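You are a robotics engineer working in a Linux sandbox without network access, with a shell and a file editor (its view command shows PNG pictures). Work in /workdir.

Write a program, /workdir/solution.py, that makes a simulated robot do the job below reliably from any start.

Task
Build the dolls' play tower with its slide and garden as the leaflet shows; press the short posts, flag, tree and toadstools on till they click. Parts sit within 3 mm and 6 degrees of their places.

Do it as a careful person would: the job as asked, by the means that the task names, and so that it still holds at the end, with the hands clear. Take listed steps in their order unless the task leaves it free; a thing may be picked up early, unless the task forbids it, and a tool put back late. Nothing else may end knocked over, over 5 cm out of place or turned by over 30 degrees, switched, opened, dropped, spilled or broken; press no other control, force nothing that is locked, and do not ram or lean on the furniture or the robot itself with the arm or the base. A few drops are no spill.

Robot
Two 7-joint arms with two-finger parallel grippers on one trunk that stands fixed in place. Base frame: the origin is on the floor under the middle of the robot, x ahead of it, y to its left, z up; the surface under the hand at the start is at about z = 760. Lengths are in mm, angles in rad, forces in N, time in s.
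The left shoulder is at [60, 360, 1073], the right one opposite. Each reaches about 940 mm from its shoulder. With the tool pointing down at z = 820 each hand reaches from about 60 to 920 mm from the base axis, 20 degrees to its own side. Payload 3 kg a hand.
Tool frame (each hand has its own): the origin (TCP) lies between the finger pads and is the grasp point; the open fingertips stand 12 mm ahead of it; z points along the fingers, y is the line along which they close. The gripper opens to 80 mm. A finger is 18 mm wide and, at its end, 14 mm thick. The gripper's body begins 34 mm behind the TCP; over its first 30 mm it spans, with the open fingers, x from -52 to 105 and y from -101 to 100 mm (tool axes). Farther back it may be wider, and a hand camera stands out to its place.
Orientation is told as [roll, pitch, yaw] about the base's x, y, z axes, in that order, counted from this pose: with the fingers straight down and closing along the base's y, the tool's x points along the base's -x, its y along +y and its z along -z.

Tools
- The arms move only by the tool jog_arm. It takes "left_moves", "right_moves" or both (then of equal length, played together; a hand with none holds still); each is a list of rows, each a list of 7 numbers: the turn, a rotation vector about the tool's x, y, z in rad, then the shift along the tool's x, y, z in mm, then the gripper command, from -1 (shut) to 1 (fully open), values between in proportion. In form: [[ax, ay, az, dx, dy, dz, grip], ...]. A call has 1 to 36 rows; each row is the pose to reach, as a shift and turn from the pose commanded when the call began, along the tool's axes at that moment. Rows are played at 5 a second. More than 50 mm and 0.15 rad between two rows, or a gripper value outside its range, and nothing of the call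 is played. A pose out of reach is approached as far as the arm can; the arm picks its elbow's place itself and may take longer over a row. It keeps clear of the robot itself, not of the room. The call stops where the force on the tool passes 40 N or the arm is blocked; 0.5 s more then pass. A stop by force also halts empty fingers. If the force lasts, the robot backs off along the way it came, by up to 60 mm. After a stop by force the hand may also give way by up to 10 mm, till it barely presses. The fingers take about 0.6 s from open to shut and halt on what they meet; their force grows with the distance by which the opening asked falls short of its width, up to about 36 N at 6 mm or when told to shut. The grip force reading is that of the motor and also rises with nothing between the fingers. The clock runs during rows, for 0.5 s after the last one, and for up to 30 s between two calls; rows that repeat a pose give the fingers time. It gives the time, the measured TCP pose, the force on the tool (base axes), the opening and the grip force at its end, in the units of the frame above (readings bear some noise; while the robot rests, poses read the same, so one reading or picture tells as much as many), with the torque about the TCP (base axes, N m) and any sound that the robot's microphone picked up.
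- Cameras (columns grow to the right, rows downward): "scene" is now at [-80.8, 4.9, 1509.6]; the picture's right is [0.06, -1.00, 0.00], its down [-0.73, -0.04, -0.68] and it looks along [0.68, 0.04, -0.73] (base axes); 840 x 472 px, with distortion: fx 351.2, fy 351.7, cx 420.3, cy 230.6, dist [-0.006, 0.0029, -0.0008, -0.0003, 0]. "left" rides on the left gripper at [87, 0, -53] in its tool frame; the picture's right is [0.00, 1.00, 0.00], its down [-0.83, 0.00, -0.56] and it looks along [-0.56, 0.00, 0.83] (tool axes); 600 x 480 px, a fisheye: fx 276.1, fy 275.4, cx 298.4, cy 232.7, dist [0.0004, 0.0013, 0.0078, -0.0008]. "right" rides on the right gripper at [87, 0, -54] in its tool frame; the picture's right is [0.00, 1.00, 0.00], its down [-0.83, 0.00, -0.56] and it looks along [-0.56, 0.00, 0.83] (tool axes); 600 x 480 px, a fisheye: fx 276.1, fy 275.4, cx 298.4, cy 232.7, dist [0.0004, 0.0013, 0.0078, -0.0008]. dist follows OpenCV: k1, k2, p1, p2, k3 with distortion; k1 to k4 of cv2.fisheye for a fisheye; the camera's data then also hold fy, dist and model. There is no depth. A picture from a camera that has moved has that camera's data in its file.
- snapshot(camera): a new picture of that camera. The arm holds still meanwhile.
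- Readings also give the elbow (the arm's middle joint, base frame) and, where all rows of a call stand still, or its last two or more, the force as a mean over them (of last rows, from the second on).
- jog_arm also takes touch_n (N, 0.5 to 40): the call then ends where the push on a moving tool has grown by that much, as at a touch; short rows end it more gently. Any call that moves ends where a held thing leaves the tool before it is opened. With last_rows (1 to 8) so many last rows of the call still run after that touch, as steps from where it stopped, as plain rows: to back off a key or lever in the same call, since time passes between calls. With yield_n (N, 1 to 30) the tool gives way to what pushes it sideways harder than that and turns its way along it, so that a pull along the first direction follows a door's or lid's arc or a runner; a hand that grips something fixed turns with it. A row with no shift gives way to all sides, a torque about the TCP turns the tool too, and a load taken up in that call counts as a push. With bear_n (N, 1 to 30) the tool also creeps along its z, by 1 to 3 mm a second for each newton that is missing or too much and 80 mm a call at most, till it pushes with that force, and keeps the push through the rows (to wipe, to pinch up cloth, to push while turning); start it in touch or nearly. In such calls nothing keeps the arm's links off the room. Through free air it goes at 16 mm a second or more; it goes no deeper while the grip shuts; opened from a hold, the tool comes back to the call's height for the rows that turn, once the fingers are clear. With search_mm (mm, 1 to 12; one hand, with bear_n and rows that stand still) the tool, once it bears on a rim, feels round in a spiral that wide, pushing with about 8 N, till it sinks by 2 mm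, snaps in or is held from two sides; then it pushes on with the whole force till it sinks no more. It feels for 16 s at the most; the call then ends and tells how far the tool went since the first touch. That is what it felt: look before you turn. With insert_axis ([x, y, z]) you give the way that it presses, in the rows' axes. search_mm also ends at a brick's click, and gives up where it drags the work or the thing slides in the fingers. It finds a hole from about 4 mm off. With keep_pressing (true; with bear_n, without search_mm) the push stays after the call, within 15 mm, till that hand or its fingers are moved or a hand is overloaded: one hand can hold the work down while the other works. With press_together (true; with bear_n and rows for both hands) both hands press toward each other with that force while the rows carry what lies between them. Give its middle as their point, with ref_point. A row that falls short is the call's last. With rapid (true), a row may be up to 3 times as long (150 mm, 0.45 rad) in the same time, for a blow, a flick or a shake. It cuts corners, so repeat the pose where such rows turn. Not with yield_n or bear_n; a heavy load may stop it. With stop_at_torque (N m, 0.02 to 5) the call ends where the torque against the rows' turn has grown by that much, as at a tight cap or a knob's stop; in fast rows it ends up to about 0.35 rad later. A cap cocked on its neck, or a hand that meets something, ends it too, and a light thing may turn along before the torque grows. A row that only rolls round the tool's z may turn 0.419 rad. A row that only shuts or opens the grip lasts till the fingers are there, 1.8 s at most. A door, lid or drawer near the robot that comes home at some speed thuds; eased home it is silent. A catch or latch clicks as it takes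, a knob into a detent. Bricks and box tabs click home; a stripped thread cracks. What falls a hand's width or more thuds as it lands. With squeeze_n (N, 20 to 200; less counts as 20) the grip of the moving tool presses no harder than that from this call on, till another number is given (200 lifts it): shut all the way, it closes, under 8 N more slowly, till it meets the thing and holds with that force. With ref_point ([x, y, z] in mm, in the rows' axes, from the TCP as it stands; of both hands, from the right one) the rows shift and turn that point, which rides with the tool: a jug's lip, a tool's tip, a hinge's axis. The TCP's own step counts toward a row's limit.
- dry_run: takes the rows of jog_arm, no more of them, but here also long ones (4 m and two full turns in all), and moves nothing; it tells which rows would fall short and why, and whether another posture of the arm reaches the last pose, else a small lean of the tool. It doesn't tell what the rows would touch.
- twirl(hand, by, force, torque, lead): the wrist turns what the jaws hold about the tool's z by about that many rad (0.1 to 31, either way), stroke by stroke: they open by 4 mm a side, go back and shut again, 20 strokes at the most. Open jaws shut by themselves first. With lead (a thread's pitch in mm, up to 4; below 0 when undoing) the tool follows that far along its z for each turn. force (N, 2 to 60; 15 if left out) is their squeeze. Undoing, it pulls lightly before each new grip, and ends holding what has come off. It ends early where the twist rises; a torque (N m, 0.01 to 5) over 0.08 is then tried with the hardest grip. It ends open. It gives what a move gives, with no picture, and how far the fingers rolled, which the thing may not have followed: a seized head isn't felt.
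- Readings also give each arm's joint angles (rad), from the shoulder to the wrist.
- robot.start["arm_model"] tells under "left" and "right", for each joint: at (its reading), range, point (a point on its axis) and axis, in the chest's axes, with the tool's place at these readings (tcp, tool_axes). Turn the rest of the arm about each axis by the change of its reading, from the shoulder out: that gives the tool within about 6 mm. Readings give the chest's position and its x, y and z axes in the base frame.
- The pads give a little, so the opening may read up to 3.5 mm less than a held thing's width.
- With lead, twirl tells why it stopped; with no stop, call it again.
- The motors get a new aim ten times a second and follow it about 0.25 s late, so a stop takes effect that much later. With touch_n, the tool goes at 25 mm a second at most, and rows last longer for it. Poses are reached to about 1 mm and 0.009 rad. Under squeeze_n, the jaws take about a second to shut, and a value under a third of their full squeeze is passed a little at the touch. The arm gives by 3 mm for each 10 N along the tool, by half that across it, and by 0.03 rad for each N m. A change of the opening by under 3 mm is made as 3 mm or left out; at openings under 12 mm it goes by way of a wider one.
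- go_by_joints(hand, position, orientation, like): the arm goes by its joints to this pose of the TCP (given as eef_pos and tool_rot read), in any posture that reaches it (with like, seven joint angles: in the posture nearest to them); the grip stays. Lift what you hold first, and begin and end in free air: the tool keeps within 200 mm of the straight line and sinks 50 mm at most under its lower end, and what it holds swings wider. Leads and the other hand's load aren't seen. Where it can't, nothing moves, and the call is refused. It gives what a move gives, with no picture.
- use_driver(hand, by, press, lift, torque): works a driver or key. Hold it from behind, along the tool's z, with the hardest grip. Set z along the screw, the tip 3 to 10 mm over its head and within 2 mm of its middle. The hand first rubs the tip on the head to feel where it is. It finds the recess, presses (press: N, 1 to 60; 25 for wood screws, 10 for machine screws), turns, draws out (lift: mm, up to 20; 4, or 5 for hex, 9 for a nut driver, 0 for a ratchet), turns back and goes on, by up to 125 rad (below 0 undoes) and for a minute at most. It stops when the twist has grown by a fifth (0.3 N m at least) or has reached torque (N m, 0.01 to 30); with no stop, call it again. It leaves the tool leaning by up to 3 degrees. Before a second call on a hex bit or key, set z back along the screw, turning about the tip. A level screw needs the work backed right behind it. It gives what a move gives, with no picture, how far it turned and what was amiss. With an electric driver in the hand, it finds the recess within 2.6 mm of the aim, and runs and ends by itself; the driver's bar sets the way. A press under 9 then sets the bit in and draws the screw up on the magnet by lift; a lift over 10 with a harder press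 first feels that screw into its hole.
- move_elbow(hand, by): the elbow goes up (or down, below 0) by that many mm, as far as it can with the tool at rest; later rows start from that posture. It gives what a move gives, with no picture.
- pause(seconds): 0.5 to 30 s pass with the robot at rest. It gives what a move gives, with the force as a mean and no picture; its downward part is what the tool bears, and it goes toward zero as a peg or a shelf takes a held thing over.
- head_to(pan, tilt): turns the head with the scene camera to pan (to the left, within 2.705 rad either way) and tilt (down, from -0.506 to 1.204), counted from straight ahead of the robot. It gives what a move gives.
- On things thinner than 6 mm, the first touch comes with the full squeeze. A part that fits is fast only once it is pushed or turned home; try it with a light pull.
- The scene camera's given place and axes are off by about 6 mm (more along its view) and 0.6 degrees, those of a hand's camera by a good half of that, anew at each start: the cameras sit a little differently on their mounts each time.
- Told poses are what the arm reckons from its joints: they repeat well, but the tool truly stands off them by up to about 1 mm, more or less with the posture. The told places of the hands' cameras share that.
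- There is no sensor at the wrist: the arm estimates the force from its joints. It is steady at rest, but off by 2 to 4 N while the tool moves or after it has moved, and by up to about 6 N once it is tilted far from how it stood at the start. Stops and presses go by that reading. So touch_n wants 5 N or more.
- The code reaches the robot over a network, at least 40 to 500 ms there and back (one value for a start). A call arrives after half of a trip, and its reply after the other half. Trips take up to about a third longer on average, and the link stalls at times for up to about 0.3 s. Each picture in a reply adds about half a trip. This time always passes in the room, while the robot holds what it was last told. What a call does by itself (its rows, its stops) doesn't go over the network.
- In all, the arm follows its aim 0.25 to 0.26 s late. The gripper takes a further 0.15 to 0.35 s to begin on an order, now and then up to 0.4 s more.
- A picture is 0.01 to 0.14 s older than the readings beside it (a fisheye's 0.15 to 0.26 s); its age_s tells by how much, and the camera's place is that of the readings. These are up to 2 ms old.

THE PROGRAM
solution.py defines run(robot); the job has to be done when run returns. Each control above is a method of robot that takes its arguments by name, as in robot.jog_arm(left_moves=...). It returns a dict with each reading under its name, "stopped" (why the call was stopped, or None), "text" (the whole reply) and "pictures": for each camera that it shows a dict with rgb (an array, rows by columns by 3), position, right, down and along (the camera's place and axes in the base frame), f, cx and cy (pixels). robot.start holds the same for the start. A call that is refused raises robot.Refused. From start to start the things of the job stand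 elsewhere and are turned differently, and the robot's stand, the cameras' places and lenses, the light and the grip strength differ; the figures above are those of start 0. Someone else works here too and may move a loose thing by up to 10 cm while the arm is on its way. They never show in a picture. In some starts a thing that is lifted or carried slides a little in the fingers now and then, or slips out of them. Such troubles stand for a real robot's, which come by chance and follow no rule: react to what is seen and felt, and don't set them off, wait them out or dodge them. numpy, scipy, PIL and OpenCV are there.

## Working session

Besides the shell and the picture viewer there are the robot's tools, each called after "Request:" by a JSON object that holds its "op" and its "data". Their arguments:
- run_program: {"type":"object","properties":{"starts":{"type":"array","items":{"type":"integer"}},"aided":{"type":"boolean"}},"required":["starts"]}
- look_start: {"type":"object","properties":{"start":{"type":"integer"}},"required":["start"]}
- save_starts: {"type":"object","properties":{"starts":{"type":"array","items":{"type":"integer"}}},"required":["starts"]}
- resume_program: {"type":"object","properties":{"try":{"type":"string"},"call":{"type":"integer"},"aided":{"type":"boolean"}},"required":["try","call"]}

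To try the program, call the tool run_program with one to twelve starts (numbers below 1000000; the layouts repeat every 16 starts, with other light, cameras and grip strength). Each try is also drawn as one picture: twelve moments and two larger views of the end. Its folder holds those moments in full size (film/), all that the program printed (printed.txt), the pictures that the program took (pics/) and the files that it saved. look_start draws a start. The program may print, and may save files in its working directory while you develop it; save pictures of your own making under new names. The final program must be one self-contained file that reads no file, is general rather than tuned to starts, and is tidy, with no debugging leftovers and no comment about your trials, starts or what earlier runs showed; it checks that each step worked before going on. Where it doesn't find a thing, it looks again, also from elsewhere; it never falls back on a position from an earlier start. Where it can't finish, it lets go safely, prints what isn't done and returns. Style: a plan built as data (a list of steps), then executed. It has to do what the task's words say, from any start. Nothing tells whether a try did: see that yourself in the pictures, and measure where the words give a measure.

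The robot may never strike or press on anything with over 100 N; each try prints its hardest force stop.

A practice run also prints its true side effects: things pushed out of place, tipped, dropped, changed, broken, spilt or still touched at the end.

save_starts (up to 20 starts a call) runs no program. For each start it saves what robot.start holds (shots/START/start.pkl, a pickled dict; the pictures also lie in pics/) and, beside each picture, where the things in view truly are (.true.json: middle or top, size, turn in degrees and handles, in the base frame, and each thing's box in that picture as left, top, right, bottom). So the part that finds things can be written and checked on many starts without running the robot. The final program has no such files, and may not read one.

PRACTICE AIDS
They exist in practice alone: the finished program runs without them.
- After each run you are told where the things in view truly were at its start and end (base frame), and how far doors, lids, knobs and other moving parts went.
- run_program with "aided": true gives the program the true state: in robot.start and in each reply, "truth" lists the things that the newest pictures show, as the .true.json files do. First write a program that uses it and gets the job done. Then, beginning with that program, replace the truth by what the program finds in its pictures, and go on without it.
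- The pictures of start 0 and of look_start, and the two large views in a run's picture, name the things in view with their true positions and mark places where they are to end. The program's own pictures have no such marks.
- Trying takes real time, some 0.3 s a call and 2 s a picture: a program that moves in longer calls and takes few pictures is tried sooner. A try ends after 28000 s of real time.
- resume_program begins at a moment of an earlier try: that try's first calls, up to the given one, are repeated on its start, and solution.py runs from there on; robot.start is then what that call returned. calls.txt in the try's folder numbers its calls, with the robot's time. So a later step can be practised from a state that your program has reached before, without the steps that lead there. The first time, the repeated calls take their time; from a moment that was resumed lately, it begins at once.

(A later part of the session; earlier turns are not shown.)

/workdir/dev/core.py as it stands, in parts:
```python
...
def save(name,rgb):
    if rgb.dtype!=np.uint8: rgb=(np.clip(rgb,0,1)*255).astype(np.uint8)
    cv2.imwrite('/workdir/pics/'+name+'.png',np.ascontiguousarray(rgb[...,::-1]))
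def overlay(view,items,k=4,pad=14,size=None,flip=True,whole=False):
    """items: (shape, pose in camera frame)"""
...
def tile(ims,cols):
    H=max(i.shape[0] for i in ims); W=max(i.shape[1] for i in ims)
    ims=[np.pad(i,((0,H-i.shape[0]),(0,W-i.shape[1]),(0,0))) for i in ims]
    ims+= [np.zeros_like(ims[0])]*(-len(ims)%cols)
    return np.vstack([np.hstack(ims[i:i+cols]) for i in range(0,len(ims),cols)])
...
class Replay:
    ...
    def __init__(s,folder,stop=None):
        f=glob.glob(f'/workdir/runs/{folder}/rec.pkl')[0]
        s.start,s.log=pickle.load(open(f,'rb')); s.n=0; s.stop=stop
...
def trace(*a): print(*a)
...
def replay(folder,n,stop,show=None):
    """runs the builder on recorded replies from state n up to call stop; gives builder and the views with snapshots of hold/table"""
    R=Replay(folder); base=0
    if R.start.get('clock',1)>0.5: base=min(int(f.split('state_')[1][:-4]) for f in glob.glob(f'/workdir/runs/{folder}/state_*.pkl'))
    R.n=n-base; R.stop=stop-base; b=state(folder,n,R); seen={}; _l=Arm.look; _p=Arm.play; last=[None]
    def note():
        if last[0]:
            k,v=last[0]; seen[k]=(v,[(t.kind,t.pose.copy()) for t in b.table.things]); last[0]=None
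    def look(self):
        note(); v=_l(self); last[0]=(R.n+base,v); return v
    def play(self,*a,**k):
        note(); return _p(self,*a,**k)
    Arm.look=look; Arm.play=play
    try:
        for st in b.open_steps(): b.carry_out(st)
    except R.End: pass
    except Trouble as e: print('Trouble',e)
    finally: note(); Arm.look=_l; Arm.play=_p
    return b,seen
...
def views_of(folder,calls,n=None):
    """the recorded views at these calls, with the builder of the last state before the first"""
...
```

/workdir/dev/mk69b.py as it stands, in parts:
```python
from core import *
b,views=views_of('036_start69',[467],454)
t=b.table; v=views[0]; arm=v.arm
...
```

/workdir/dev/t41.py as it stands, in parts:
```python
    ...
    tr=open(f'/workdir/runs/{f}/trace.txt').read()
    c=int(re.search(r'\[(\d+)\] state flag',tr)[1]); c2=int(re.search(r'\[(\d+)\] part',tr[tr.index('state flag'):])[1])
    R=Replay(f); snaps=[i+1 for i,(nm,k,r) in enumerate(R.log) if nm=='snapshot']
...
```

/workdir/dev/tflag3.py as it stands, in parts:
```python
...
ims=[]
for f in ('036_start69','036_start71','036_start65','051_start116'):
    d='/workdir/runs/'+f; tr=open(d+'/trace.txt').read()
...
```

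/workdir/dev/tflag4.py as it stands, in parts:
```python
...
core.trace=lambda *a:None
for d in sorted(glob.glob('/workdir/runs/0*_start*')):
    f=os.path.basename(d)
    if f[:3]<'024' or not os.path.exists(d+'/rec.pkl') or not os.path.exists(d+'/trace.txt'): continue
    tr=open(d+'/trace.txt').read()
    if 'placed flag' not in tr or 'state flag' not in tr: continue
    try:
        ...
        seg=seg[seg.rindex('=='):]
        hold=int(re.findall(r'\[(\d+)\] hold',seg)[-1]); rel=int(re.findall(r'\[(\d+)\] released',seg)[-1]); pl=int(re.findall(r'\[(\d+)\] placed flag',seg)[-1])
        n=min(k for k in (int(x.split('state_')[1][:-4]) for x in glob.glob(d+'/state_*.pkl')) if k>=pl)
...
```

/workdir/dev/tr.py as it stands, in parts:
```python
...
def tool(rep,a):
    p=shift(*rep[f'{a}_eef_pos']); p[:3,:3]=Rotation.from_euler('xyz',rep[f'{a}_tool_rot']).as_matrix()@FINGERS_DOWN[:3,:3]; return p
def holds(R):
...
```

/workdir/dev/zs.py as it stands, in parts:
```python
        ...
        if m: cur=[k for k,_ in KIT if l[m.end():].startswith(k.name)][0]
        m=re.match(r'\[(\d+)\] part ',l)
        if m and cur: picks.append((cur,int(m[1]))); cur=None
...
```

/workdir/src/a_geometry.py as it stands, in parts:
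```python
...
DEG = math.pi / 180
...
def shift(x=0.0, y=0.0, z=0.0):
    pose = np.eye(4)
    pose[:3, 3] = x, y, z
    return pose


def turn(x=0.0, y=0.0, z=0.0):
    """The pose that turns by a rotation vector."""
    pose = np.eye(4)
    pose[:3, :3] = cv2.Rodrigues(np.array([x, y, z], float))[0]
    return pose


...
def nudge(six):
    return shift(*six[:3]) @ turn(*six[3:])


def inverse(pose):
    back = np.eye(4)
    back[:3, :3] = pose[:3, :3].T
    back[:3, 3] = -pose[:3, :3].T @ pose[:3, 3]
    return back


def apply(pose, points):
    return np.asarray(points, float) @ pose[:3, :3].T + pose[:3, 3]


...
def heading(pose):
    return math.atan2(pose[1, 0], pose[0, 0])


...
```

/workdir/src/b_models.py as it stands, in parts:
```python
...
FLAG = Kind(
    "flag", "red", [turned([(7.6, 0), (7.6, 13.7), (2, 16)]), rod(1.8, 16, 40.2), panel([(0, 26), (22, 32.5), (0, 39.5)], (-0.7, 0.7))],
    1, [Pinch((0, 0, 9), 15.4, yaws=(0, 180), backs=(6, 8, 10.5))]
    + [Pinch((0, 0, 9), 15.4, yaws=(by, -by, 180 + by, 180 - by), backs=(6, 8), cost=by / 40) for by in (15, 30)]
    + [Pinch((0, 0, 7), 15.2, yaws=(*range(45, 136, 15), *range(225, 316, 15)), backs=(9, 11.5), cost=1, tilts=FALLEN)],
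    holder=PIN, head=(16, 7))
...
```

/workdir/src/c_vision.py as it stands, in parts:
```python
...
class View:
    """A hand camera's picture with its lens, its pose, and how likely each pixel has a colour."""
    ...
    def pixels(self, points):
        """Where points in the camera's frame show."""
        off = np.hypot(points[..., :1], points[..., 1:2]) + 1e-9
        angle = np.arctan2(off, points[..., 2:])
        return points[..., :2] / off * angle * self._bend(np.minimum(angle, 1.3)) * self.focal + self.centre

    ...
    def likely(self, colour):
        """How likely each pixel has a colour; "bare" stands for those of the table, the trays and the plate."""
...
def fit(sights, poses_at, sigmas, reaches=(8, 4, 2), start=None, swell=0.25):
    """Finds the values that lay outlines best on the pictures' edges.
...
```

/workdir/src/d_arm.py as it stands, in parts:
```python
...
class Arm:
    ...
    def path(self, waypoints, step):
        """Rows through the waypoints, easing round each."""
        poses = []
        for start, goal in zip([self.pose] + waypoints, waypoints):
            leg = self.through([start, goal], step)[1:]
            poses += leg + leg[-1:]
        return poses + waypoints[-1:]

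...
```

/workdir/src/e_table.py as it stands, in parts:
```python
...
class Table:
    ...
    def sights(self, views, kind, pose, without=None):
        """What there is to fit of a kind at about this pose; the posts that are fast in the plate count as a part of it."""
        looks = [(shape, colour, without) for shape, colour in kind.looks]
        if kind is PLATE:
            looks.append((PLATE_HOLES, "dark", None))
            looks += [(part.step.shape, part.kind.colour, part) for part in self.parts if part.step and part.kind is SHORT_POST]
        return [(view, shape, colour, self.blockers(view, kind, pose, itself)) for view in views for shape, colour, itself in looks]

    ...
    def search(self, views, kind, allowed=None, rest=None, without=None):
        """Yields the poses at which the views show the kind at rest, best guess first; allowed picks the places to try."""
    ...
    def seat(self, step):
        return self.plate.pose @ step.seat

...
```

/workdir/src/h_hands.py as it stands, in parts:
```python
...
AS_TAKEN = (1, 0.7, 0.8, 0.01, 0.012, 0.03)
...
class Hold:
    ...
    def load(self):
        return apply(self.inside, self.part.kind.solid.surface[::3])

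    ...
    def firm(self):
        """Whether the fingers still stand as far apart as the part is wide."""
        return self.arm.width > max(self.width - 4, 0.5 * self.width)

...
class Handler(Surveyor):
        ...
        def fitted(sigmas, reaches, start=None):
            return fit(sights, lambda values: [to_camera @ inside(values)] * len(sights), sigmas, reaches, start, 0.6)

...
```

```bash
cd /workdir/dev && cat > tflag6.py <<'EOF'
from core import *
import re,core
core.trace=lambda *a:None
ims=[]
for f in ('036_start69','036_start71','051_start116'):
    d='/workdir/runs/'+f; tr=open(d+'/trace.txt').read()
    n=int(re.findall(r'\[(\d+)\] state flag',tr)[0])
    seg=tr[tr.index('state flag'):]; seg=seg[:seg.index('\n',seg.index('placed flag'))]
    print(f,'\n'.join(l for l in seg.split('\n') if re.search('==|part|hold',l)))
    part=int(re.findall(r'\[(\d+)\] part',seg)[-1]); holds=[int(x) for x in re.findall(r'\[(\d+)\] hold',seg)]
    b,views=views_of(f,[part-2,part,holds[0],holds[-1]],n)
    t=b.table; flag=[p for p in t.parts if p.kind is FLAG][0]
    print('known yaw',heading(flag.pose)/DEG,'trays',[round(heading(x.pose)/DEG,1) for x in t.trays],'tool yaw',heading(views[1].tool)/DEG)
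    for k,v in enumerate(views):
        if k<2:
            pose,r=t.fitted([v],FLAG,flag.pose,(3,3,3,.01,.01,.001),(14,8,4,2,2),flag)
            _,r2=t.fitted([v],FLAG,pose,(3,3,3,.01,.01,.3),(8,4,2,2),flag); print(r2.values[5]/DEG,r2.share)
            im=overlay(v,[(FLAG.looks[0][0],inverse(v.pose)@pose)],size=(330,330),pad=8)
        else:
            im=cv2.resize((np.clip(v.rgb,0,1)*255).astype(np.uint8)[::-1,::-1][40:205,218:383].copy(),None,fx=2,fy=2,interpolation=cv2.INTER_CUBIC)
        cv2.putText(im,f'{f[9:]}',(3,18),0,.6,(0,0,255),2); ims.append(im)
save('v',tile(ims,4))
EOF
python tflag6.py
```

```text
036_start69 [454] == flag flag right 0 0 (0, 0, 9) 1.8
[458] part [-0.12  0.26  0.15  0.    0.   -0.01] 0.96 0.97 339
[463] hold [-0.2  0.  -0.2] [-0.1 -0.1 -0. ] 0.84 0.97 137 
[465] hold [-0.2  0.  -0.2] [-0.1 -0.1 -0. ] 0.88 0.98 148 
[467] hold [-0.2  0.  -0.2] [-0.1 -0.1 -0. ] 0.85 0.97 141 
known yaw -82.61504156608932 trays [1.0, 6.2] tool yaw 95.45718843335924
-2.1082367001797624 0.9281019088216144
-2.58199814018711 0.9478224344614709
036_start71 [500] == flag flag right 16 16 (0, 0, 9) 3.5
[504] part [-0.13  0.6   0.17  0.    0.    0.01] 0.95 0.95 345
[511] hold [-0.2 -0.2  0.1] [ 0.  -0.  -0.1] 0.84 1.00 150 
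[513] hold [-0.5 -0.2 -0.3] [ 0.1 -0.1 -0.7] 0.65 1.00 116 
[515] hold [-0.2 -0.2  0.1] [ 0.1 -0.  -0. ] 0.79 1.00 140 
known yaw -87.37823642863837 trays [3.5, -0.4] tool yaw 108.33709696982054
1.0922923944993723 0.9324125081445823
-0.8118694559283468 0.9649933322085934
051_start116 [473] == flag flag right 8 8 (0, 0, 9) 2.6
[477] part [-0.18  0.22  0.15 -0.    0.    0.  ] 0.95 0.98 371
[482] hold [-0.1 -0.  -0.3] [-0.1 -0.  -0.2] 0.92 0.99 183 
[484] hold [-0.1  0.  -0.4] [ 0.  -0.1 -0. ] 0.90 0.99 180 
[486] hold [-0.2  0.  -0.4] [-0.  -0.1 -0.2] 0.88 0.99 175 
known yaw -90.33303479011666 trays [0.1, 179.0] tool yaw 118.18785257679367
-1.6948201953786262 1.0
-3.3239278110830885 0.9298843329803985
```

View /workdir/pics/v.png

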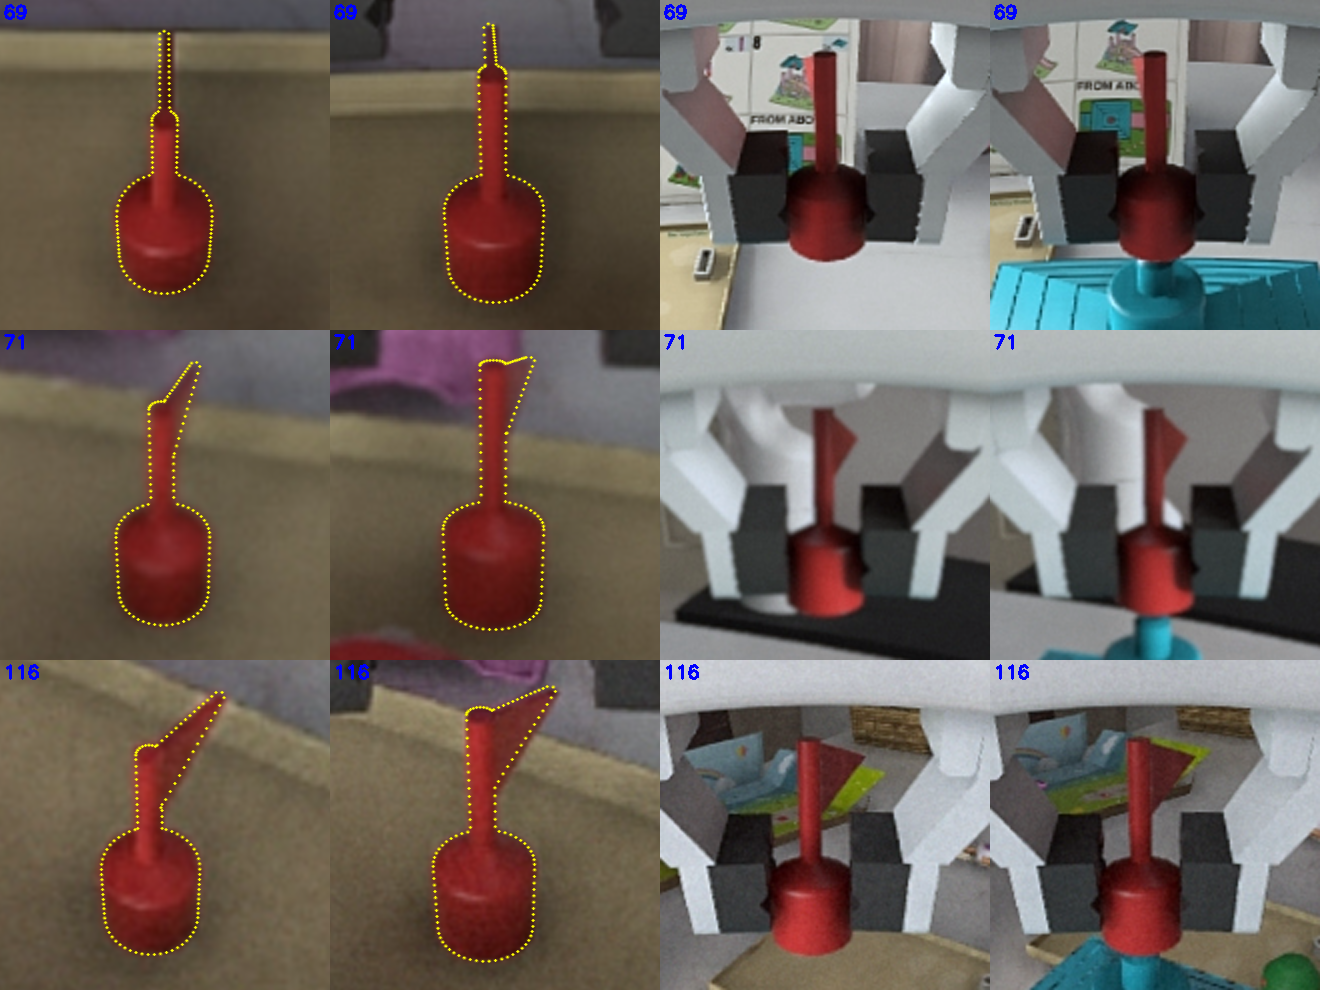

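```bash
cd /workdir/dev && cat > tflag7.py <<'EOF'
from core import *
import re,core
core.trace=lambda *a:None
rows=[]
for d in sorted(glob.glob('/workdir/runs/0*_start*')):
    f=os.path.basename(d)
    if f[:3]<'024' or not os.path.exists(d+'/rec.pkl') or not os.path.exists(d+'/trace.txt'): continue
    tr=open(d+'/trace.txt').read()
    if 'placed flag' not in tr or 'state flag' not in tr: continue
    try:
        seg=tr[tr.index('state flag'):]; seg=seg[:seg.index('\n',seg.index('placed flag'))]
        seg=seg[seg.rindex('=='):]
        holds=[int(x) for x in re.findall(r'\[(\d+)\] hold',seg)][-3:]; rel=int(re.findall(r'\[(\d+)\] released',seg)[-1]); pl=int(re.findall(r'\[(\d+)\] placed flag',seg)[-1])
        n=min(k for k in (int(x.split('state_')[1][:-4]) for x in glob.glob(d+'/state_*.pkl')) if k>=pl)
        b,views=views_of(f,holds+[rel,pl],n)
        t=b.table; flag=[p for p in t.parts if p.kind is FLAG][0]; seat=t.seat(flag.step)
        after=[t.fitted([v],FLAG,seat,(3,3,3,.02,.02,.3),(14,8,4,2,2),flag)[1].values[5]/DEG for v in views[3:]]
        pose,_=t.fitted([views[2]],FLAG,shift(z=12.5)@seat,(3,3,3,.01,.01,.001),(14,8,4,2,2),flag)
        inside=inverse(views[2].tool)@pose
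        out=[]
        for v in views[:3]:
            p=v.tool@inside; S=t.sights([v],FLAG,p,flag); C=inverse(v.pose)@p
            fs=[fit(S,lambda x:[C@nudge(x)]*len(S),(1,.7,.8,.01,.012,.3),(6,3,2,2),(0,0,0,0,0,a),.6) for a in (0,-.2,.2)]
            best=max(fs,key=lambda r:r.score)
            out.append(f"{best.values[5]/DEG:5.1f} ({' '.join(f'{r.values[5]/DEG:.0f}:{r.score:.0f}' for r in fs)})".ljust(32))
        print(f'{f:13}',f'{heading(inside)/DEG:5.0f}',seg.split('\n')[0].split()[4].rjust(3),f'after {after[0]:5.1f} {after[1]:5.1f} |',*out,flush=True)
    except Exception as e: print(f,repr(e))
EOF
timeout 570 python tflag7.py
```

```text
026_start49      -0   0 after   3.2   0.9 |  -1.7 (3:164 -2:165 3:164)        -1.8 (-2:173 -2:174 3:169)        2.6 (1:168 -2:177 3:179)      
026_start50    -164   0 after   0.4   1.4 |  -0.8 (-1:156 -1:156 -1:164)      -1.2 (-1:111 -1:111 -1:115)      -1.2 (-1:144 -1:144 -1:144)    
026_start51    -150   8 after   0.2   1.0 |  -0.7 (-0:171 -1:171 -0:171)      -0.2 (-0:160 -2:153 -0:160)      -0.2 (-0:158 -1:155 -0:158)    
026_start53     180   0 after  -0.2  -1.2 |  -6.6 (2:182 -7:182 2:182)         2.4 (2:176 -6:174 2:176)         2.3 (2:182 -6:181 2:182)      
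026_start54    -150   8 after  -0.3   0.5 |  -2.9 (-3:155 -3:155 -3:157)      -3.3 (-3:150 -3:150 -3:156)      -0.7 (-1:162 -1:160 -1:162)    
026_start57     -31  16 after   0.9  -0.2 |   0.4 (0:156 0:156 0:156)          0.2 (0:156 0:156 0:154)          0.2 (0:156 0:156 0:156)       
027_start52    -150   8 after   0.1   1.1 |  -1.5 (-1:160 -1:159 -2:155)      -1.7 (-2:173 -2:173 -2:171)      -1.0 (-1:158 -1:158 -1:159)    
027_start55    -180   8 after  -2.3   0.3 |   4.9 (1:171 -5:177 5:182)        -4.6 (0:164 -5:177 5:172)        -4.5 (5:183 -5:183 5:183)      
027_start58    -149  16 after   0.5   2.2 |  -1.5 (-1:151 -2:151 -1:151)      -1.4 (-1:148 -1:148 -1:148)      -1.2 (-1:154 -1:154 -1:154)    
027_start60     180   0 after   0.5  -0.1 |   6.4 (-0:134 -4:144 6:149)        6.4 (0:155 -4:153 6:157)        -3.9 (-0:148 -4:158 6:153)     
027_start64    -180   0 after   1.5   1.9 |  -5.9 (-1:145 -6:157 4:156)       -5.8 (-0:159 -6:166 4:165)        3.9 (-0:159 -6:167 4:168)     
027_start68    -150   8 after  -0.4   0.3 |  -2.3 (-3:165 -4:166 -2:170)      -4.8 (-5:170 -5:170 -5:170)      -1.5 (-1:167 -2:169 -1:167)    
027_start78    -150   0 after   0.2   0.5 |  -1.6 (-2:171 -2:170 -2:171)      -1.4 (-1:176 -1:178 -1:176)      -0.9 (-1:164 -1:169 -1:164)    
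030_start67    -164  16 after  -0.5   0.0 |   4.6 (-3:110 -3:111 5:128)        5.2 (-2:92 -2:92 5:99)           4.1 (-2:90 -2:92 4:98)        
030_start75     179   0 after  -0.7  -0.7 |  -3.8 (0:179 -4:183 5:182)         5.3 (1:179 -3:181 5:185)         5.2 (-4:183 -4:184 5:185)     
030_start77     -52  40 after   0.8   1.3 |   0.0 (0:117 0:117 0:122)         -0.2 (-0:106 -0:108 -0:107)       0.0 (-0:115 0:112 0:115)      
030_start84    -150   8 after  -0.6   0.5 |  -4.1 (-4:161 -4:161 -4:161)      -4.2 (-4:152 -6:151 -4:150)      -4.7 (-5:161 -5:159 -5:159)    
030_start90     180   8 after   0.7   0.2 |   2.5 (2:180 -6:175 2:180)         2.4 (2:179 -6:176 2:175)         2.2 (1:173 -6:179 2:182)      
030_start95    -149  16 after   0.5   1.9 |  -1.4 (-2:144 -2:144 -1:147)      -0.0 (-0:155 -0:142 -0:142)      -1.0 (-1:128 0:123 0:126)      
033_start100   -150   8 after   0.2   1.1 |  -3.2 (-3:165 -3:165 -3:168)      -2.3 (-2:160 -2:160 -2:160)      -7.8 (-8:165 -8:159 -1:161)    
033_start110   -179   0 after  -0.0  -0.4 |   2.2 (2:164 -7:164 14:123)        2.2 (0:181 -7:185 2:191)         2.5 (2:182 -8:177 2:182)      
033_start111    -31  16 after  -0.2   0.6 |  -0.1 (-0:118 -15:90 -0:118)      -0.1 (-0:131 -15:86 -0:126)      -0.0 (-0:127 -15:81 -0:127)    
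033_start66    -163   0 after   0.1   1.1 |  -1.7 (-2:118 -2:118 -2:119)      -0.8 (-1:130 -1:130 -1:130)      -0.4 (-1:101 -1:101 -0:115)    
033_start70     -16   8 after   0.4   0.3 |  -0.5 (-0:76 -0:76 -0:76)         -0.1 (-0:115 -0:115 -0:115)      -0.1 (-0:118 -0:118 -0:118)    
033_start73    -180   8 after  -0.9   2.3 |   6.6 (-1:175 -2:181 7:183)        6.7 (-3:160 -2:159 7:164)       -2.1 (-2:165 -2:162 7:164)     
033_start92    -180   0 after   0.1  -2.0 |   4.4 (4:186 -5:187 4:190)        -4.9 (0:182 -5:189 4:183)         4.3 (-0:182 -5:185 4:187)     
036_start104    180   0 after  -0.6  -1.9 |   3.4 (3:99 -6:98 3:97)            3.1 (3:120 -6:119 3:122)        -5.7 (1:114 -6:120 3:119)      
036_start106    165   8 after   0.1  -1.3 |   0.1 (0:179 0:179 0:179)         -0.2 (-0:172 -0:170 -0:170)      -0.8 (-1:183 -1:183 -1:183)    
036_start65       0   0 after   3.9   1.6 |  -0.7 (-1:185 -1:188 4:184)       -0.5 (-1:187 -1:187 3:185)       -0.6 (1:173 -1:179 3:170)      
036_start69    -180   0 after  10.0   8.6 |  11.5 (-0:112 -4:123 11:125)      11.3 (0:124 -4:129 11:141)       11.3 (1:108 -4:121 11:131)     
036_start71    -164  16 after  -5.9  -2.3 |  -4.5 (-5:123 -4:123 2:122)       -3.4 (-4:101 -4:101 -3:106)       2.1 (-5:112 -5:112 2:117)     
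036_start83    -180   8 after  -0.6  -0.0 |   5.6 (-2:169 -3:170 6:173)       -2.7 (-1:171 -3:183 6:177)       -2.8 (-2:171 -3:177 5:176)     
036_start91    -165   8 after  -0.0  -1.6 |  -0.1 (-0:164 -0:164 -0:164)      -0.1 (-0:165 -0:165 -0:165)      -0.2 (-0:164 -0:164 -0:164)    
051_start109   -180   8 after   0.4   1.6 |  -5.6 (-0:152 -6:160 4:159)        3.6 (-0:143 -5:163 4:165)        3.8 (0:164 -6:167 4:177)      
051_start116   -150   8 after   4.2   4.9 |  -2.1 (-2:166 -2:160 -2:152)      -5.6 (-6:155 -6:153 0:151)       -1.4 (-1:146 -1:148 -1:145)    
051_start126   -150   0 after   0.5   0.3 |  -1.0 (-1:162 -1:164 -1:162)      -0.7 (-1:142 -1:142 -1:142)       0.1 (0:161 -0:150 0:158)      
051_start76     180   0 after  -0.5  -2.3 |  -5.0 (4:183 -5:189 4:182)        -5.1 (-0:186 -5:195 4:187)       -5.1 (4:189 -5:195 4:193)      
051_start82    -180   8 after   0.5  -1.9 |   2.7 (3:144 -6:141 3:142)         2.8 (3:167 -5:156 3:172)         2.9 (3:164 -6:161 3:164)      
051_start86     -14   8 after  -0.1   0.5 |  -0.2 (-0:90 -15:58 -0:90)        -0.7 (-1:74 -15:47 -1:74)        -0.4 (-0:86 -0:82 -0:82)       
051_start89     180   8 after  -0.8   0.4 |   4.5 (0:170 -5:180 4:183)        -4.7 (5:180 -5:186 5:180)         4.7 (0:178 -5:182 5:185)      
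051_start96     179   0 after  -0.9  -0.2 |   1.7 (2:180 -8:180 2:185)         1.7 (2:183 -8:183 2:180)        -7.7 (1:183 -8:187 1:183)      
055_start69 ValueError('substring not found')
```

```bash
cd /workdir/dev && cat > tflag8.py <<'EOF'
from core import *
import re,core
core.trace=lambda *a:None
data=[]
for d in sorted(glob.glob('/workdir/runs/0*_start*')):
    f=os.path.basename(d)
    if f[:3]<'024' or not os.path.exists(d+'/rec.pkl') or not os.path.exists(d+'/trace.txt'): continue
    tr=open(d+'/trace.txt').read()
    if 'placed flag' not in tr or 'state flag' not in tr: continue
    try:
        seg=tr[tr.index('state flag'):]; seg=seg[:seg.index('\n',seg.index('placed flag'))]
        seg=seg[seg.rindex('=='):]
        holds=[int(x) for x in re.findall(r'\[(\d+)\] hold',seg)][-3:]; rel=int(re.findall(r'\[(\d+)\] released',seg)[-1]); pl=int(re.findall(r'\[(\d+)\] placed flag',seg)[-1])
        n=min(k for k in (int(x.split('state_')[1][:-4]) for x in glob.glob(d+'/state_*.pkl')) if k>=pl)
        b,views=views_of(f,holds+[rel,pl],n)
        t=b.table; flag=[p for p in t.parts if p.kind is FLAG][0]; seat=t.seat(flag.step)
        after=[t.fitted([v],FLAG,seat,(3,3,3,.02,.02,.3),(14,8,4,2,2),flag)[1].values[5]/DEG for v in views[3:]]
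        pose,_=t.fitted([views[2]],FLAG,shift(z=12.5)@seat,(3,3,3,.01,.01,.001),(14,8,4,2,2),flag)
        inside=inverse(views[2].tool)@pose
        out=[]
        for v in views[:3]:
            p=v.tool@inside; S=t.sights([v],FLAG,p,flag); C=inverse(v.pose)@p
            r=fit(S,lambda x:[C@nudge(x)]*len(S),(1,.7,.8,.01,.012,.001),(6,3,2),None,.6)
            out.append(dict(C=C@nudge(r.values),likely=v.likely('red').astype(np.float16),rgb=(np.clip(v.rgb,0,1)*255).astype(np.uint8),focal=v.focal,centre=v.centre,dist=v.dist))
        data.append((f,heading(inside)/DEG,after,out))
    except Exception as e: print(f,repr(e))
pickle.dump(data,open('/tmp/flags.pkl','wb'))
EOF
timeout 570 python tflag8.py; cat > tflag9.py <<'EOF'
from core import *
data=pickle.load(open('/tmp/flags.pkl','rb'))
A=np.arange(-25,25.1,1)
for f,h,after,out in sorted(data,key=lambda d:abs(d[1])):
    res=[];tot=0
    for o in out:
        v=View.__new__(View); v.focal,v.centre,v.dist=o['focal'],o['centre'],o['dist']
        L=o['likely'].astype(np.float32)-.5
        def covered(a):
            m=np.zeros(L.shape,np.uint8)
            for piece in FLAG.pieces:
                px=v.pixels(apply(o['C']@turn(z=a*DEG),piece))
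                cv2.fillConvexPoly(m,cv2.convexHull((px*16).round().astype(np.int32)),1,shift=4)
            return L[m>0].sum()
        s=np.array([covered(a) for a in A]); s-=s[len(A)//2]; tot=tot+s
        k=np.argmax(s-.5*np.abs(A)); res.append(f'{A[k]:4.0f} ({s[k]:3.0f})')
    print(f'{f:13} {h:5.0f} after {after[0]:5.1f} {after[1]:5.1f} |',*res,'|',A[np.argmax(tot/3-.5*np.abs(A))])
EOF
python tflag9.py
```

```text
055_start69 ValueError('substring not found')
036_start65       0 after   3.9   1.6 |    1 (  6)    1 (  2)    1 (  1) | 1.0
026_start49      -0 after   3.2   0.9 |    0 (  0)    0 (  0)    1 (  5) | 1.0
051_start86     -14 after  -0.1   0.5 |   -1 (  5)   -1 (  3)   -1 (  4) | -1.0
033_start70     -16 after   0.4   0.3 |   -1 (  3)    0 (  0)    0 (  0) | 0.0
033_start111    -31 after  -0.2   0.6 |    1 (  2)    0 (  0)    0 (  0) | 0.0
026_start57     -31 after   0.9  -0.2 |    1 (  3)    0 (  0)    0 (  0) | 0.0
030_start77     -52 after   0.8   1.3 |    0 (  0)    0 (  0)    0 (  0) | 0.0
030_start95    -149 after   0.5   1.9 |    1 (  6)    2 (  8)    2 ( 11) | 2.0
027_start58    -149 after   0.5   2.2 |    1 (  3)    1 (  3)    1 (  1) | 1.0
027_start52    -150 after   0.1   1.1 |    2 (  2)    2 ( 13)    2 ( 14) | 2.0
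033_start100   -150 after   0.2   1.1 |    2 ( 11)    0 (  0)   -1 (  3) | 1.0
026_start51    -150 after   0.2   1.0 |    2 (  6)    3 ( 11)    2 (  9) | 2.0
026_start54    -150 after  -0.3   0.5 |    1 (  1)    2 (  3)    0 (  0) | 1.0
051_start116   -150 after   4.2   4.9 |    3 ( 13)    3 (  7)    3 (  5) | 3.0
051_start126   -150 after   0.5   0.3 |    3 ( 19)    0 (  0)   -2 (  3) | 1.0
027_start78    -150 after   0.2   0.5 |    0 (  0)    1 (  1)    0 (  0) | 0.0
030_start84    -150 after  -0.6   0.5 |    0 (  0)    1 (  3)    3 (  7) | 1.0
027_start68    -150 after  -0.4   0.3 |    1 (  2)    2 (  8)    1 (  2) | 1.0
033_start66    -163 after   0.1   1.1 |   -1 (  1)   -2 (  7)   -1 (  9) | -1.0
036_start71    -164 after  -5.9  -2.3 |   -2 (  6)   -2 (  6)   -3 (  6) | -2.0
026_start50    -164 after   0.4   1.4 |    0 (  0)    2 (  4)    1 (  3) | 1.0
030_start67    -164 after  -0.5   0.0 |    3 (  6)    0 (  0)    2 (  7) | 2.0
036_start91    -165 after  -0.0  -1.6 |    1 (  5)    1 (  5)    1 (  5) | 1.0
036_start106    165 after   0.1  -1.3 |   -3 ( 13)   -3 ( 15)   -3 ( 15) | -3.0
051_start96     179 after  -0.9  -0.2 |   -2 (  3)   -2 (  2)   -1 (  3) | -2.0
030_start75     179 after  -0.7  -0.7 |   -1 (  3)   -1 (  1)   -2 (  3) | -1.0
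033_start110   -179 after  -0.0  -0.4 |    0 (  0)    0 (  0)    0 (  0) | 0.0
051_start89     180 after  -0.8   0.4 |    1 (  3)    1 (  2)    1 (  4) | 1.0
033_start73    -180 after  -0.9   2.3 |    2 (  1)    4 (  6)   -2 (  2) | 2.0
036_start83    -180 after  -0.6  -0.0 |   -2 (  4)   -3 (  5)   -3 (  5) | -2.0
027_start60     180 after   0.5  -0.1 |    1 (  1)    0 (  0)    0 (  0) | 0.0
026_start53     180 after  -0.2  -1.2 |   -2 (  1)   -4 (  4)   -4 (  5) | -4.0
051_start76     180 after  -0.5  -2.3 |    0 (  0)   -1 (  2)   -1 (  3) | -1.0
030_start90     180 after   0.7   0.2 |   -2 (  3)   -2 (  2)    2 (  1) | -2.0
036_start69    -180 after  10.0   8.6 |   12 ( 30)   10 ( 30)   10 ( 32) | 10.0
036_start104    180 after  -0.6  -1.9 |    0 (  0)   -1 (  2)   -2 (  2) | 0.0
033_start92    -180 after   0.1  -2.0 |    1 (  1)   -1 (  1)    1 (  2) | 1.0
051_start109   -180 after   0.4   1.6 |   -5 (  4)   -1 (  1)    0 (  0) | -1.0
051_start82    -180 after   0.5  -1.9 |    0 (  0)    0 (  0)    3 (  2) | 0.0
027_start55    -180 after  -2.3   0.3 |    0 (  0)    0 (  0)    3 ( 13) | 4.0
027_start64    -180 after   1.5   1.9 |   -4 (  3)    2 (  4)   -2 (  1) | -2.0
```

```bash
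cd /workdir/dev && python - <<'EOF'
s=open('tflag7.py').read()
a=s.index("            fs=[fit("); b=s.index("        print(f'{f:13}'")
s=s[:a]+'''            firm=fit(S,lambda x:[C@nudge(x)]*len(S),AS_TAKEN,(6,3,2),None,.6)
            fs=[fit(S,lambda x:[C@nudge(x)]*len(S),(1,.7,.8,.01,.012,.3),(14,6,3,2),(0,0,0,0,0,a),.6) for a in (-.2,.2)]
            out.append(f"{firm.values[5]/DEG:4.1f} {firm.share:.2f} ({' '.join(f'{r.values[5]/DEG:.0f}:{r.against(firm.values):.0f}/{firm.against(r.values):.0f}/{r.share:.2f}' for r in fs)})".ljust(42))
'''+s[b:]
open('tflag10.py','w').write(s)
EOF
timeout 570 python tflag10.py
```

```text
026_start49      -0   0 after   3.2   0.9 |  0.0 0.96 (-2:0/0/0.95 3:9/0/0.95)          0.0 0.99 (-2:0/0/0.99 2:6/0/0.96)          0.0 0.97 (-2:0/0/0.98 2:9/0/0.97)        
026_start50    -164   0 after   0.4   1.4 | -0.5 0.95 (-1:0/0/0.94 -1:0/0/0.90)        -0.7 0.79 (-1:0/0/0.79 -1:0/0/0.77)        -0.5 0.85 (-1:0/0/0.87 -1:0/0/0.86)       
026_start51    -150   8 after   0.2   1.0 | -0.1 0.97 (-0:0/0/0.96 -0:0/0/0.96)        -0.1 0.92 (-1:0/0/0.93 -0:0/0/0.92)        -0.0 0.92 (-1:0/0/0.93 -0:0/0/0.92)       
026_start53     180   0 after  -0.2  -1.2 |  0.0 1.00 (-7:8/0/1.00 2:0/0/1.00)          0.1 0.99 (-6:6/0/0.99 2:0/0/0.99)          0.0 1.00 (-6:6/0/1.00 2:0/0/1.00)        
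026_start54    -150   8 after  -0.3   0.5 | -0.3 0.88 (-3:0/0/0.89 -3:0/0/0.89)        -0.3 0.88 (-3:0/0/0.88 -3:0/0/0.88)        -0.2 0.90 (-1:0/0/0.89 -1:0/0/0.89)       
026_start57     -31  16 after   0.9  -0.2 |  0.1 0.96 (0:0/0/0.96 0:0/0/0.96)           0.1 0.96 (-0:0/0/0.95 -0:0/0/0.93)         0.1 0.95 (0:0/0/0.95 0:0/0/0.95)         
027_start52    -150   8 after   0.1   1.1 | -0.3 0.89 (-2:0/0/0.87 -2:0/0/0.89)        -0.2 0.92 (-1:0/0/0.94 -2:0/0/0.93)        -0.2 0.89 (-1:0/0/0.91 -1:0/0/0.90)       
027_start55    -180   8 after  -2.3   0.3 |  0.0 0.97 (-5:11/0/0.98 5:10/0/0.99)        0.0 0.97 (-5:8/0/0.98 5:11/0/0.97)         0.0 1.00 (-4:8/0/1.00 5:11/0/1.00)       
027_start58    -149  16 after   0.5   2.2 | -0.1 0.86 (-1:0/0/0.86 -1:0/0/0.86)        -0.1 0.90 (-1:0/0/0.87 -2:0/0/0.87)        -0.2 0.88 (-1:0/0/0.87 -1:0/0/0.86)       
027_start60     180   0 after   0.5  -0.1 |  0.0 0.93 (-4:0/0/0.97 6:11/0/0.97)         0.0 0.99 (-4:0/0/0.97 6:11/0/0.97)        -0.0 0.99 (-4:0/0/0.99 6:11/0/0.97)       
027_start64    -180   0 after   1.5   1.9 | -0.0 0.96 (-6:9/0/0.97 4:6/0/0.97)          0.0 1.00 (-6:9/0/1.00 4:6/0/1.00)         -0.0 1.00 (-6:9/0/1.00 4:4/0/1.00)        
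027_start68    -150   8 after  -0.4   0.3 | -0.7 0.92 (-2:0/0/0.94 -2:0/0/0.94)        -0.1 0.90 (-5:0/0/0.96 -4:0/0/0.93)        -0.2 0.93 (-1:0/0/0.93 -1:0/0/0.91)       
027_start78    -150   0 after   0.2   0.5 | -0.5 0.91 (-2:0/0/0.93 -2:0/0/0.93)        -0.2 0.93 (-1:0/0/0.94 -1:0/0/0.94)        -0.4 0.88 (-1:0/0/0.91 -1:0/0/0.90)       
030_start67    -164  16 after  -0.5   0.0 | -0.3 0.82 (-1:0/0/0.84 -2:0/0/0.84)        -0.5 0.75 (-2:0/0/0.74 -2:0/0/0.75)        -0.4 0.70 (-2:0/0/0.72 -2:0/0/0.72)       
030_start75     179   0 after  -0.7  -0.7 |  0.0 1.00 (-4:6/0/1.00 5:8/0/1.00)          0.0 1.00 (-3:2/0/1.00 5:10/0/1.00)        -0.0 1.00 (-4:8/0/1.00 5:10/0/1.00)       
030_start77     -52  40 after   0.8   1.3 |  0.1 0.84 (0:0/0/0.86 0:0/0/0.86)          -0.1 0.81 (-0:0/0/0.81 -0:0/0/0.81)         0.0 0.81 (0:0/0/0.83 0:0/0/0.85)         
030_start84    -150   8 after  -0.6   0.5 | -0.3 0.88 (-4:0/0/0.92 -4:0/0/0.92)        -0.3 0.84 (-4:0/0/0.89 -4:0/0/0.89)        -0.1 0.88 (-5:0/0/0.92 -5:0/0/0.90)       
030_start90     180   8 after   0.7   0.2 |  0.0 0.98 (-6:4/0/0.98 2:0/0/0.99)          0.0 1.00 (-6:4/0/0.99 2:0/0/0.98)          0.0 1.00 (-6:4/0/1.00 2:0/0/1.00)        
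030_start95    -149  16 after   0.5   1.9 | -0.2 0.85 (-1:0/0/0.88 -1:0/0/0.88)        -0.0 0.87 (-0:0/0/0.88 -0:0/0/0.88)        -0.1 0.83 (-1:0/0/0.81 -1:0/0/0.81)       
033_start100   -150   8 after   0.2   1.1 | -0.4 0.91 (-3:0/0/0.93 -3:0/0/0.93)        -0.5 0.92 (-2:0/0/0.90 -2:0/0/0.90)        -0.2 0.90 (-8:0/4/0.91 -1:0/0/0.87)       
033_start110   -179   0 after  -0.0  -0.4 |  0.1 0.94 (-7:9/0/0.94 2:0/0/0.94)          0.0 0.99 (-7:7/0/0.99 2:0/0/0.99)          0.1 0.99 (-6:4/0/1.00 2:0/0/0.98)        
033_start111    -31  16 after  -0.2   0.6 | -0.1 0.87 (-0:0/0/0.87 -0:0/0/0.85)        -0.1 0.88 (-0:0/0/0.88 -0:0/0/0.88)        -0.0 0.86 (-0:0/0/0.85 -0:0/0/0.85)       
033_start66    -163   0 after   0.1   1.1 | -0.5 0.85 (-2:0/0/0.84 -2:0/0/0.84)        -0.4 0.88 (-1:0/0/0.89 -1:0/0/0.89)        -0.3 0.73 (-1:0/0/0.80 -1:0/0/0.79)       
033_start70     -16   8 after   0.4   0.3 | -0.3 0.78 (-0:0/0/0.78 -0:0/0/0.78)        -0.1 0.88 (-0:0/0/0.88 -0:0/0/0.88)        -0.1 0.88 (-0:0/0/0.90 -0:0/0/0.90)       
033_start73    -180   8 after  -0.9   2.3 | -0.0 0.98 (-1:0/0/1.00 7:10/0/1.00)        -0.0 0.93 (-3:0/0/0.94 7:12/0/0.96)        -0.0 0.95 (-2:0/0/0.95 7:12/0/0.95)       
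033_start92    -180   0 after   0.1  -2.0 |  0.0 1.00 (-5:4/0/1.00 4:10/0/1.00)        -0.0 0.99 (-5:6/0/1.00 4:10/0/0.98)        -0.0 1.00 (-5:4/0/1.00 4:10/0/1.00)       
036_start104    180   0 after  -0.6  -1.9 |  0.0 0.75 (-7:12/0/0.78 3:0/0/0.77)         0.0 0.85 (-6:8/0/0.88 3:0/0/0.88)          0.0 0.86 (-6:6/0/0.87 3:0/0/0.87)        
036_start106    165   8 after   0.1  -1.3 |  0.1 0.98 (0:0/0/0.98 0:0/0/0.98)          -0.0 0.97 (-0:0/0/0.97 -0:0/0/0.97)        -0.2 0.98 (-1:0/0/0.99 -1:0/0/0.99)       
036_start65       0   0 after   3.9   1.6 | -0.0 1.00 (-1:0/0/1.00 3:9/0/0.99)         -0.0 1.00 (-1:0/0/1.00 3:9/0/1.00)         -0.0 0.99 (1:0/0/0.99 3:3/0/0.98)         
036_start69    -180   0 after  10.0   8.6 | -0.0 0.84 (-4:0/0/0.85 11:26/0/0.88)        0.0 0.88 (-4:2/0/0.88 11:24/0/0.88)        0.0 0.85 (-4:2/0/0.85 11:24/0/0.85)      
036_start71    -164  16 after  -5.9  -2.3 |  0.3 0.81 (-4:0/0/0.84 -5:0/0/0.85)        -0.1 0.69 (-4:0/0/0.76 -4:0/0/0.76)         0.3 0.84 (-5:0/1/0.83 -5:0/1/0.82)       
036_start83    -180   8 after  -0.6  -0.0 | -0.0 0.98 (-3:0/0/0.97 6:6/0/0.97)         -0.0 1.00 (-3:0/0/0.98 6:6/0/0.98)         -0.0 0.98 (-1:0/0/0.98 5:4/0/0.98)        
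036_start91    -165   8 after  -0.0  -1.6 | -0.1 0.92 (-0:0/0/0.92 -0:0/0/0.92)        -0.1 0.93 (-0:0/0/0.93 -0:0/0/0.93)        -0.1 0.91 (-0:0/0/0.92 -0:0/0/0.91)       
051_start109   -180   8 after   0.4   1.6 | -0.0 0.92 (-6:10/0/0.94 4:3/0/0.92)        -0.0 0.92 (-5:8/0/0.96 4:3/0/0.96)          0.0 0.97 (-5:8/0/0.96 4:2/0/0.98)        
051_start116   -150   8 after   4.2   4.9 | -0.2 0.92 (-2:0/0/0.93 -2:0/0/0.89)        -0.0 0.89 (-6:0/2/0.88 0:0/0/0.87)         -0.2 0.89 (-1:0/0/0.88 -1:0/0/0.88)       
051_start126   -150   0 after   0.5   0.3 | -0.2 0.87 (-1:0/0/0.85 -1:0/0/0.84)        -0.4 0.82 (-1:0/0/0.83 -1:0/0/0.83)        -0.1 0.87 (-0:0/0/0.87 -0:0/0/0.87)       
051_start76     180   0 after  -0.5  -2.3 |  0.0 0.98 (-5:9/0/0.98 4:6/0/0.97)         -0.0 1.00 (-5:9/0/1.00 4:6/0/0.99)          0.0 1.00 (-5:9/0/1.00 4:6/0/1.00)        
051_start82    -180   8 after   0.5  -1.9 |  0.0 0.89 (-6:6/0/0.88 3:0/0/0.89)          0.0 0.96 (-5:4/0/0.94 3:0/0/0.96)          0.0 0.95 (-6:6/0/0.95 3:0/0/0.97)        
051_start86     -14   8 after  -0.1   0.5 | -0.1 0.77 (-0:0/0/0.77 -0:0/0/0.77)        -0.4 0.71 (-1:0/0/0.70 -1:0/0/0.70)        -0.2 0.79 (-0:0/0/0.77 -0:0/0/0.79)       
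051_start89     180   8 after  -0.8   0.4 |  0.0 0.98 (-5:8/0/0.98 4:8/0/1.00)          0.0 0.99 (-5:8/0/1.00 5:12/0/0.98)         0.0 1.00 (-5:10/0/0.99 5:10/0/1.00)      
051_start96     179   0 after  -0.9  -0.2 |  0.0 0.99 (-8:8/0/0.99 2:0/0/1.00)          0.0 0.99 (-8:6/0/0.99 2:0/0/0.99)          0.0 1.00 (-8:6/0/1.00 1:0/0/1.00)        
055_start69 ValueError('substring not found')
```

```bash
cd /workdir && sed -n 1,60p src/e_table.py && cat dev/ed.py && cat dev/clean.py
```

```text
# ---------------------------------------------------------------------------
# What lies on the table, as far as the pictures have shown it
# ---------------------------------------------------------------------------

# How far a thing may be expected from its pose: shifts along x, y, z and turns about them.
LYING = (6, 6, 1.0, 0.003, 0.003, 0.12)
SEATED = (1, 1, 4, 0.02, 0.02, 0.05)
ANYHOW = (6, 6, 6, 0.15, 0.15, 0.15)


@dataclass(eq=False)
class Thing:
    kind: Kind
    pose: np.ndarray
    doubt: float = 6.0        # how far off the pose may be
    step: Step = None         # the step that built it in
    clicked: bool = False
    lost: bool = False
    laid_out: bool = False    # whether a hand has laid it where it is
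    searches: int = 0
    missed_from: list = field(default_factory=list)   # the camera's places from which it did not show as expected

    def miss(self, view):
        """Takes it for lost, unless a view from the same place has raised that alarm before. Tells whether it does."""
        eye = view.pose[:3, 3]
        self.lost = all(np.linalg.norm(eye - other) > 30 for other in self.missed_from)
        self.missed_from.append(eye)
        return self.lost

    @property
    def middle(self):
        return apply(self.pose, self.kind.solid.middle)

    def outside(self, points):
        """How far the points lie beside the thing's outline on the table; below 0 within it."""
        return (np.abs(apply(inverse(self.pose), points)[..., :2]) - self.kind.solid.high[:2]).max(-1)

    def covers(self, points):
        return self.outside(points) < 0


def varied(kind, pose, values):
    """The pose, shifted and turned about the kind's middle along the axes in which it is given."""
    middle = apply(pose, kind.solid.middle)
    return shift(*middle) @ nudge(values) @ shift(*-middle) @ pose


def offset_between(kind, pose, other):
    """The distance and the angle between two poses of a kind, leaving out the turns that do not change it."""
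    gap = float(np.linalg.norm(apply(pose, kind.solid.middle) - apply(other, kind.solid.middle)))
    if not kind.folds:
        return gap, lean(inverse(pose) @ other)
    return gap, min(angle_between(pose @ alike, other) for alike in kind.turns)


def aligned(kind, pose, like):
    """Of the poses in which the kind looks the same as at pose, the one that is turned most nearly as like is."""
    if kind.folds:
        return min((pose @ alike for alike in kind.turns), key=lambda option: angle_between(option, like))
    between = inverse(pose) @ like
def sub(f,a,b):
    f='/workdir/src/'+f if '/' not in f else f
    s=open(f).read(); assert a in s,(f,a); open(f,'w').write(s.replace(a,b,1))
def span(f,a,b,new):
    f='/workdir/src/'+f
    s=open(f).read(); i=s.index(a); j=s.index(b,i) if b else len(s); open(f,'w').write(s[:i]+new+s[j:])
"""writes the tidy single file: the sources without their trace calls"""
import ast,glob,re,sys
out=''
for f in sorted(glob.glob('/workdir/src/[a-z]_*.py')):
    s=open(f).read()
    lines=s.split('\n'); drop=set()
    def is_trace(n): return isinstance(n,ast.Expr) and isinstance(n.value,ast.Call) and getattr(n.value.func,'id','')=='trace'
    for n in ast.walk(ast.parse(s)):
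        if is_trace(n) or isinstance(n,ast.If) and not n.orelse and all(map(is_trace,n.body)):
            drop|=set(range(n.lineno-1,n.end_lineno))
    out+='\n'.join(l for k,l in enumerate(lines) if k not in drop and not l.endswith('# dev'))
out=out.rstrip('\n')+'\n'
assert 'trace' not in out
compile(out,'x','exec')
open(sys.argv[1] if len(sys.argv)>1 else '/workdir/solution.py','w').write(out); print(out.count('\n'),'lines')
```

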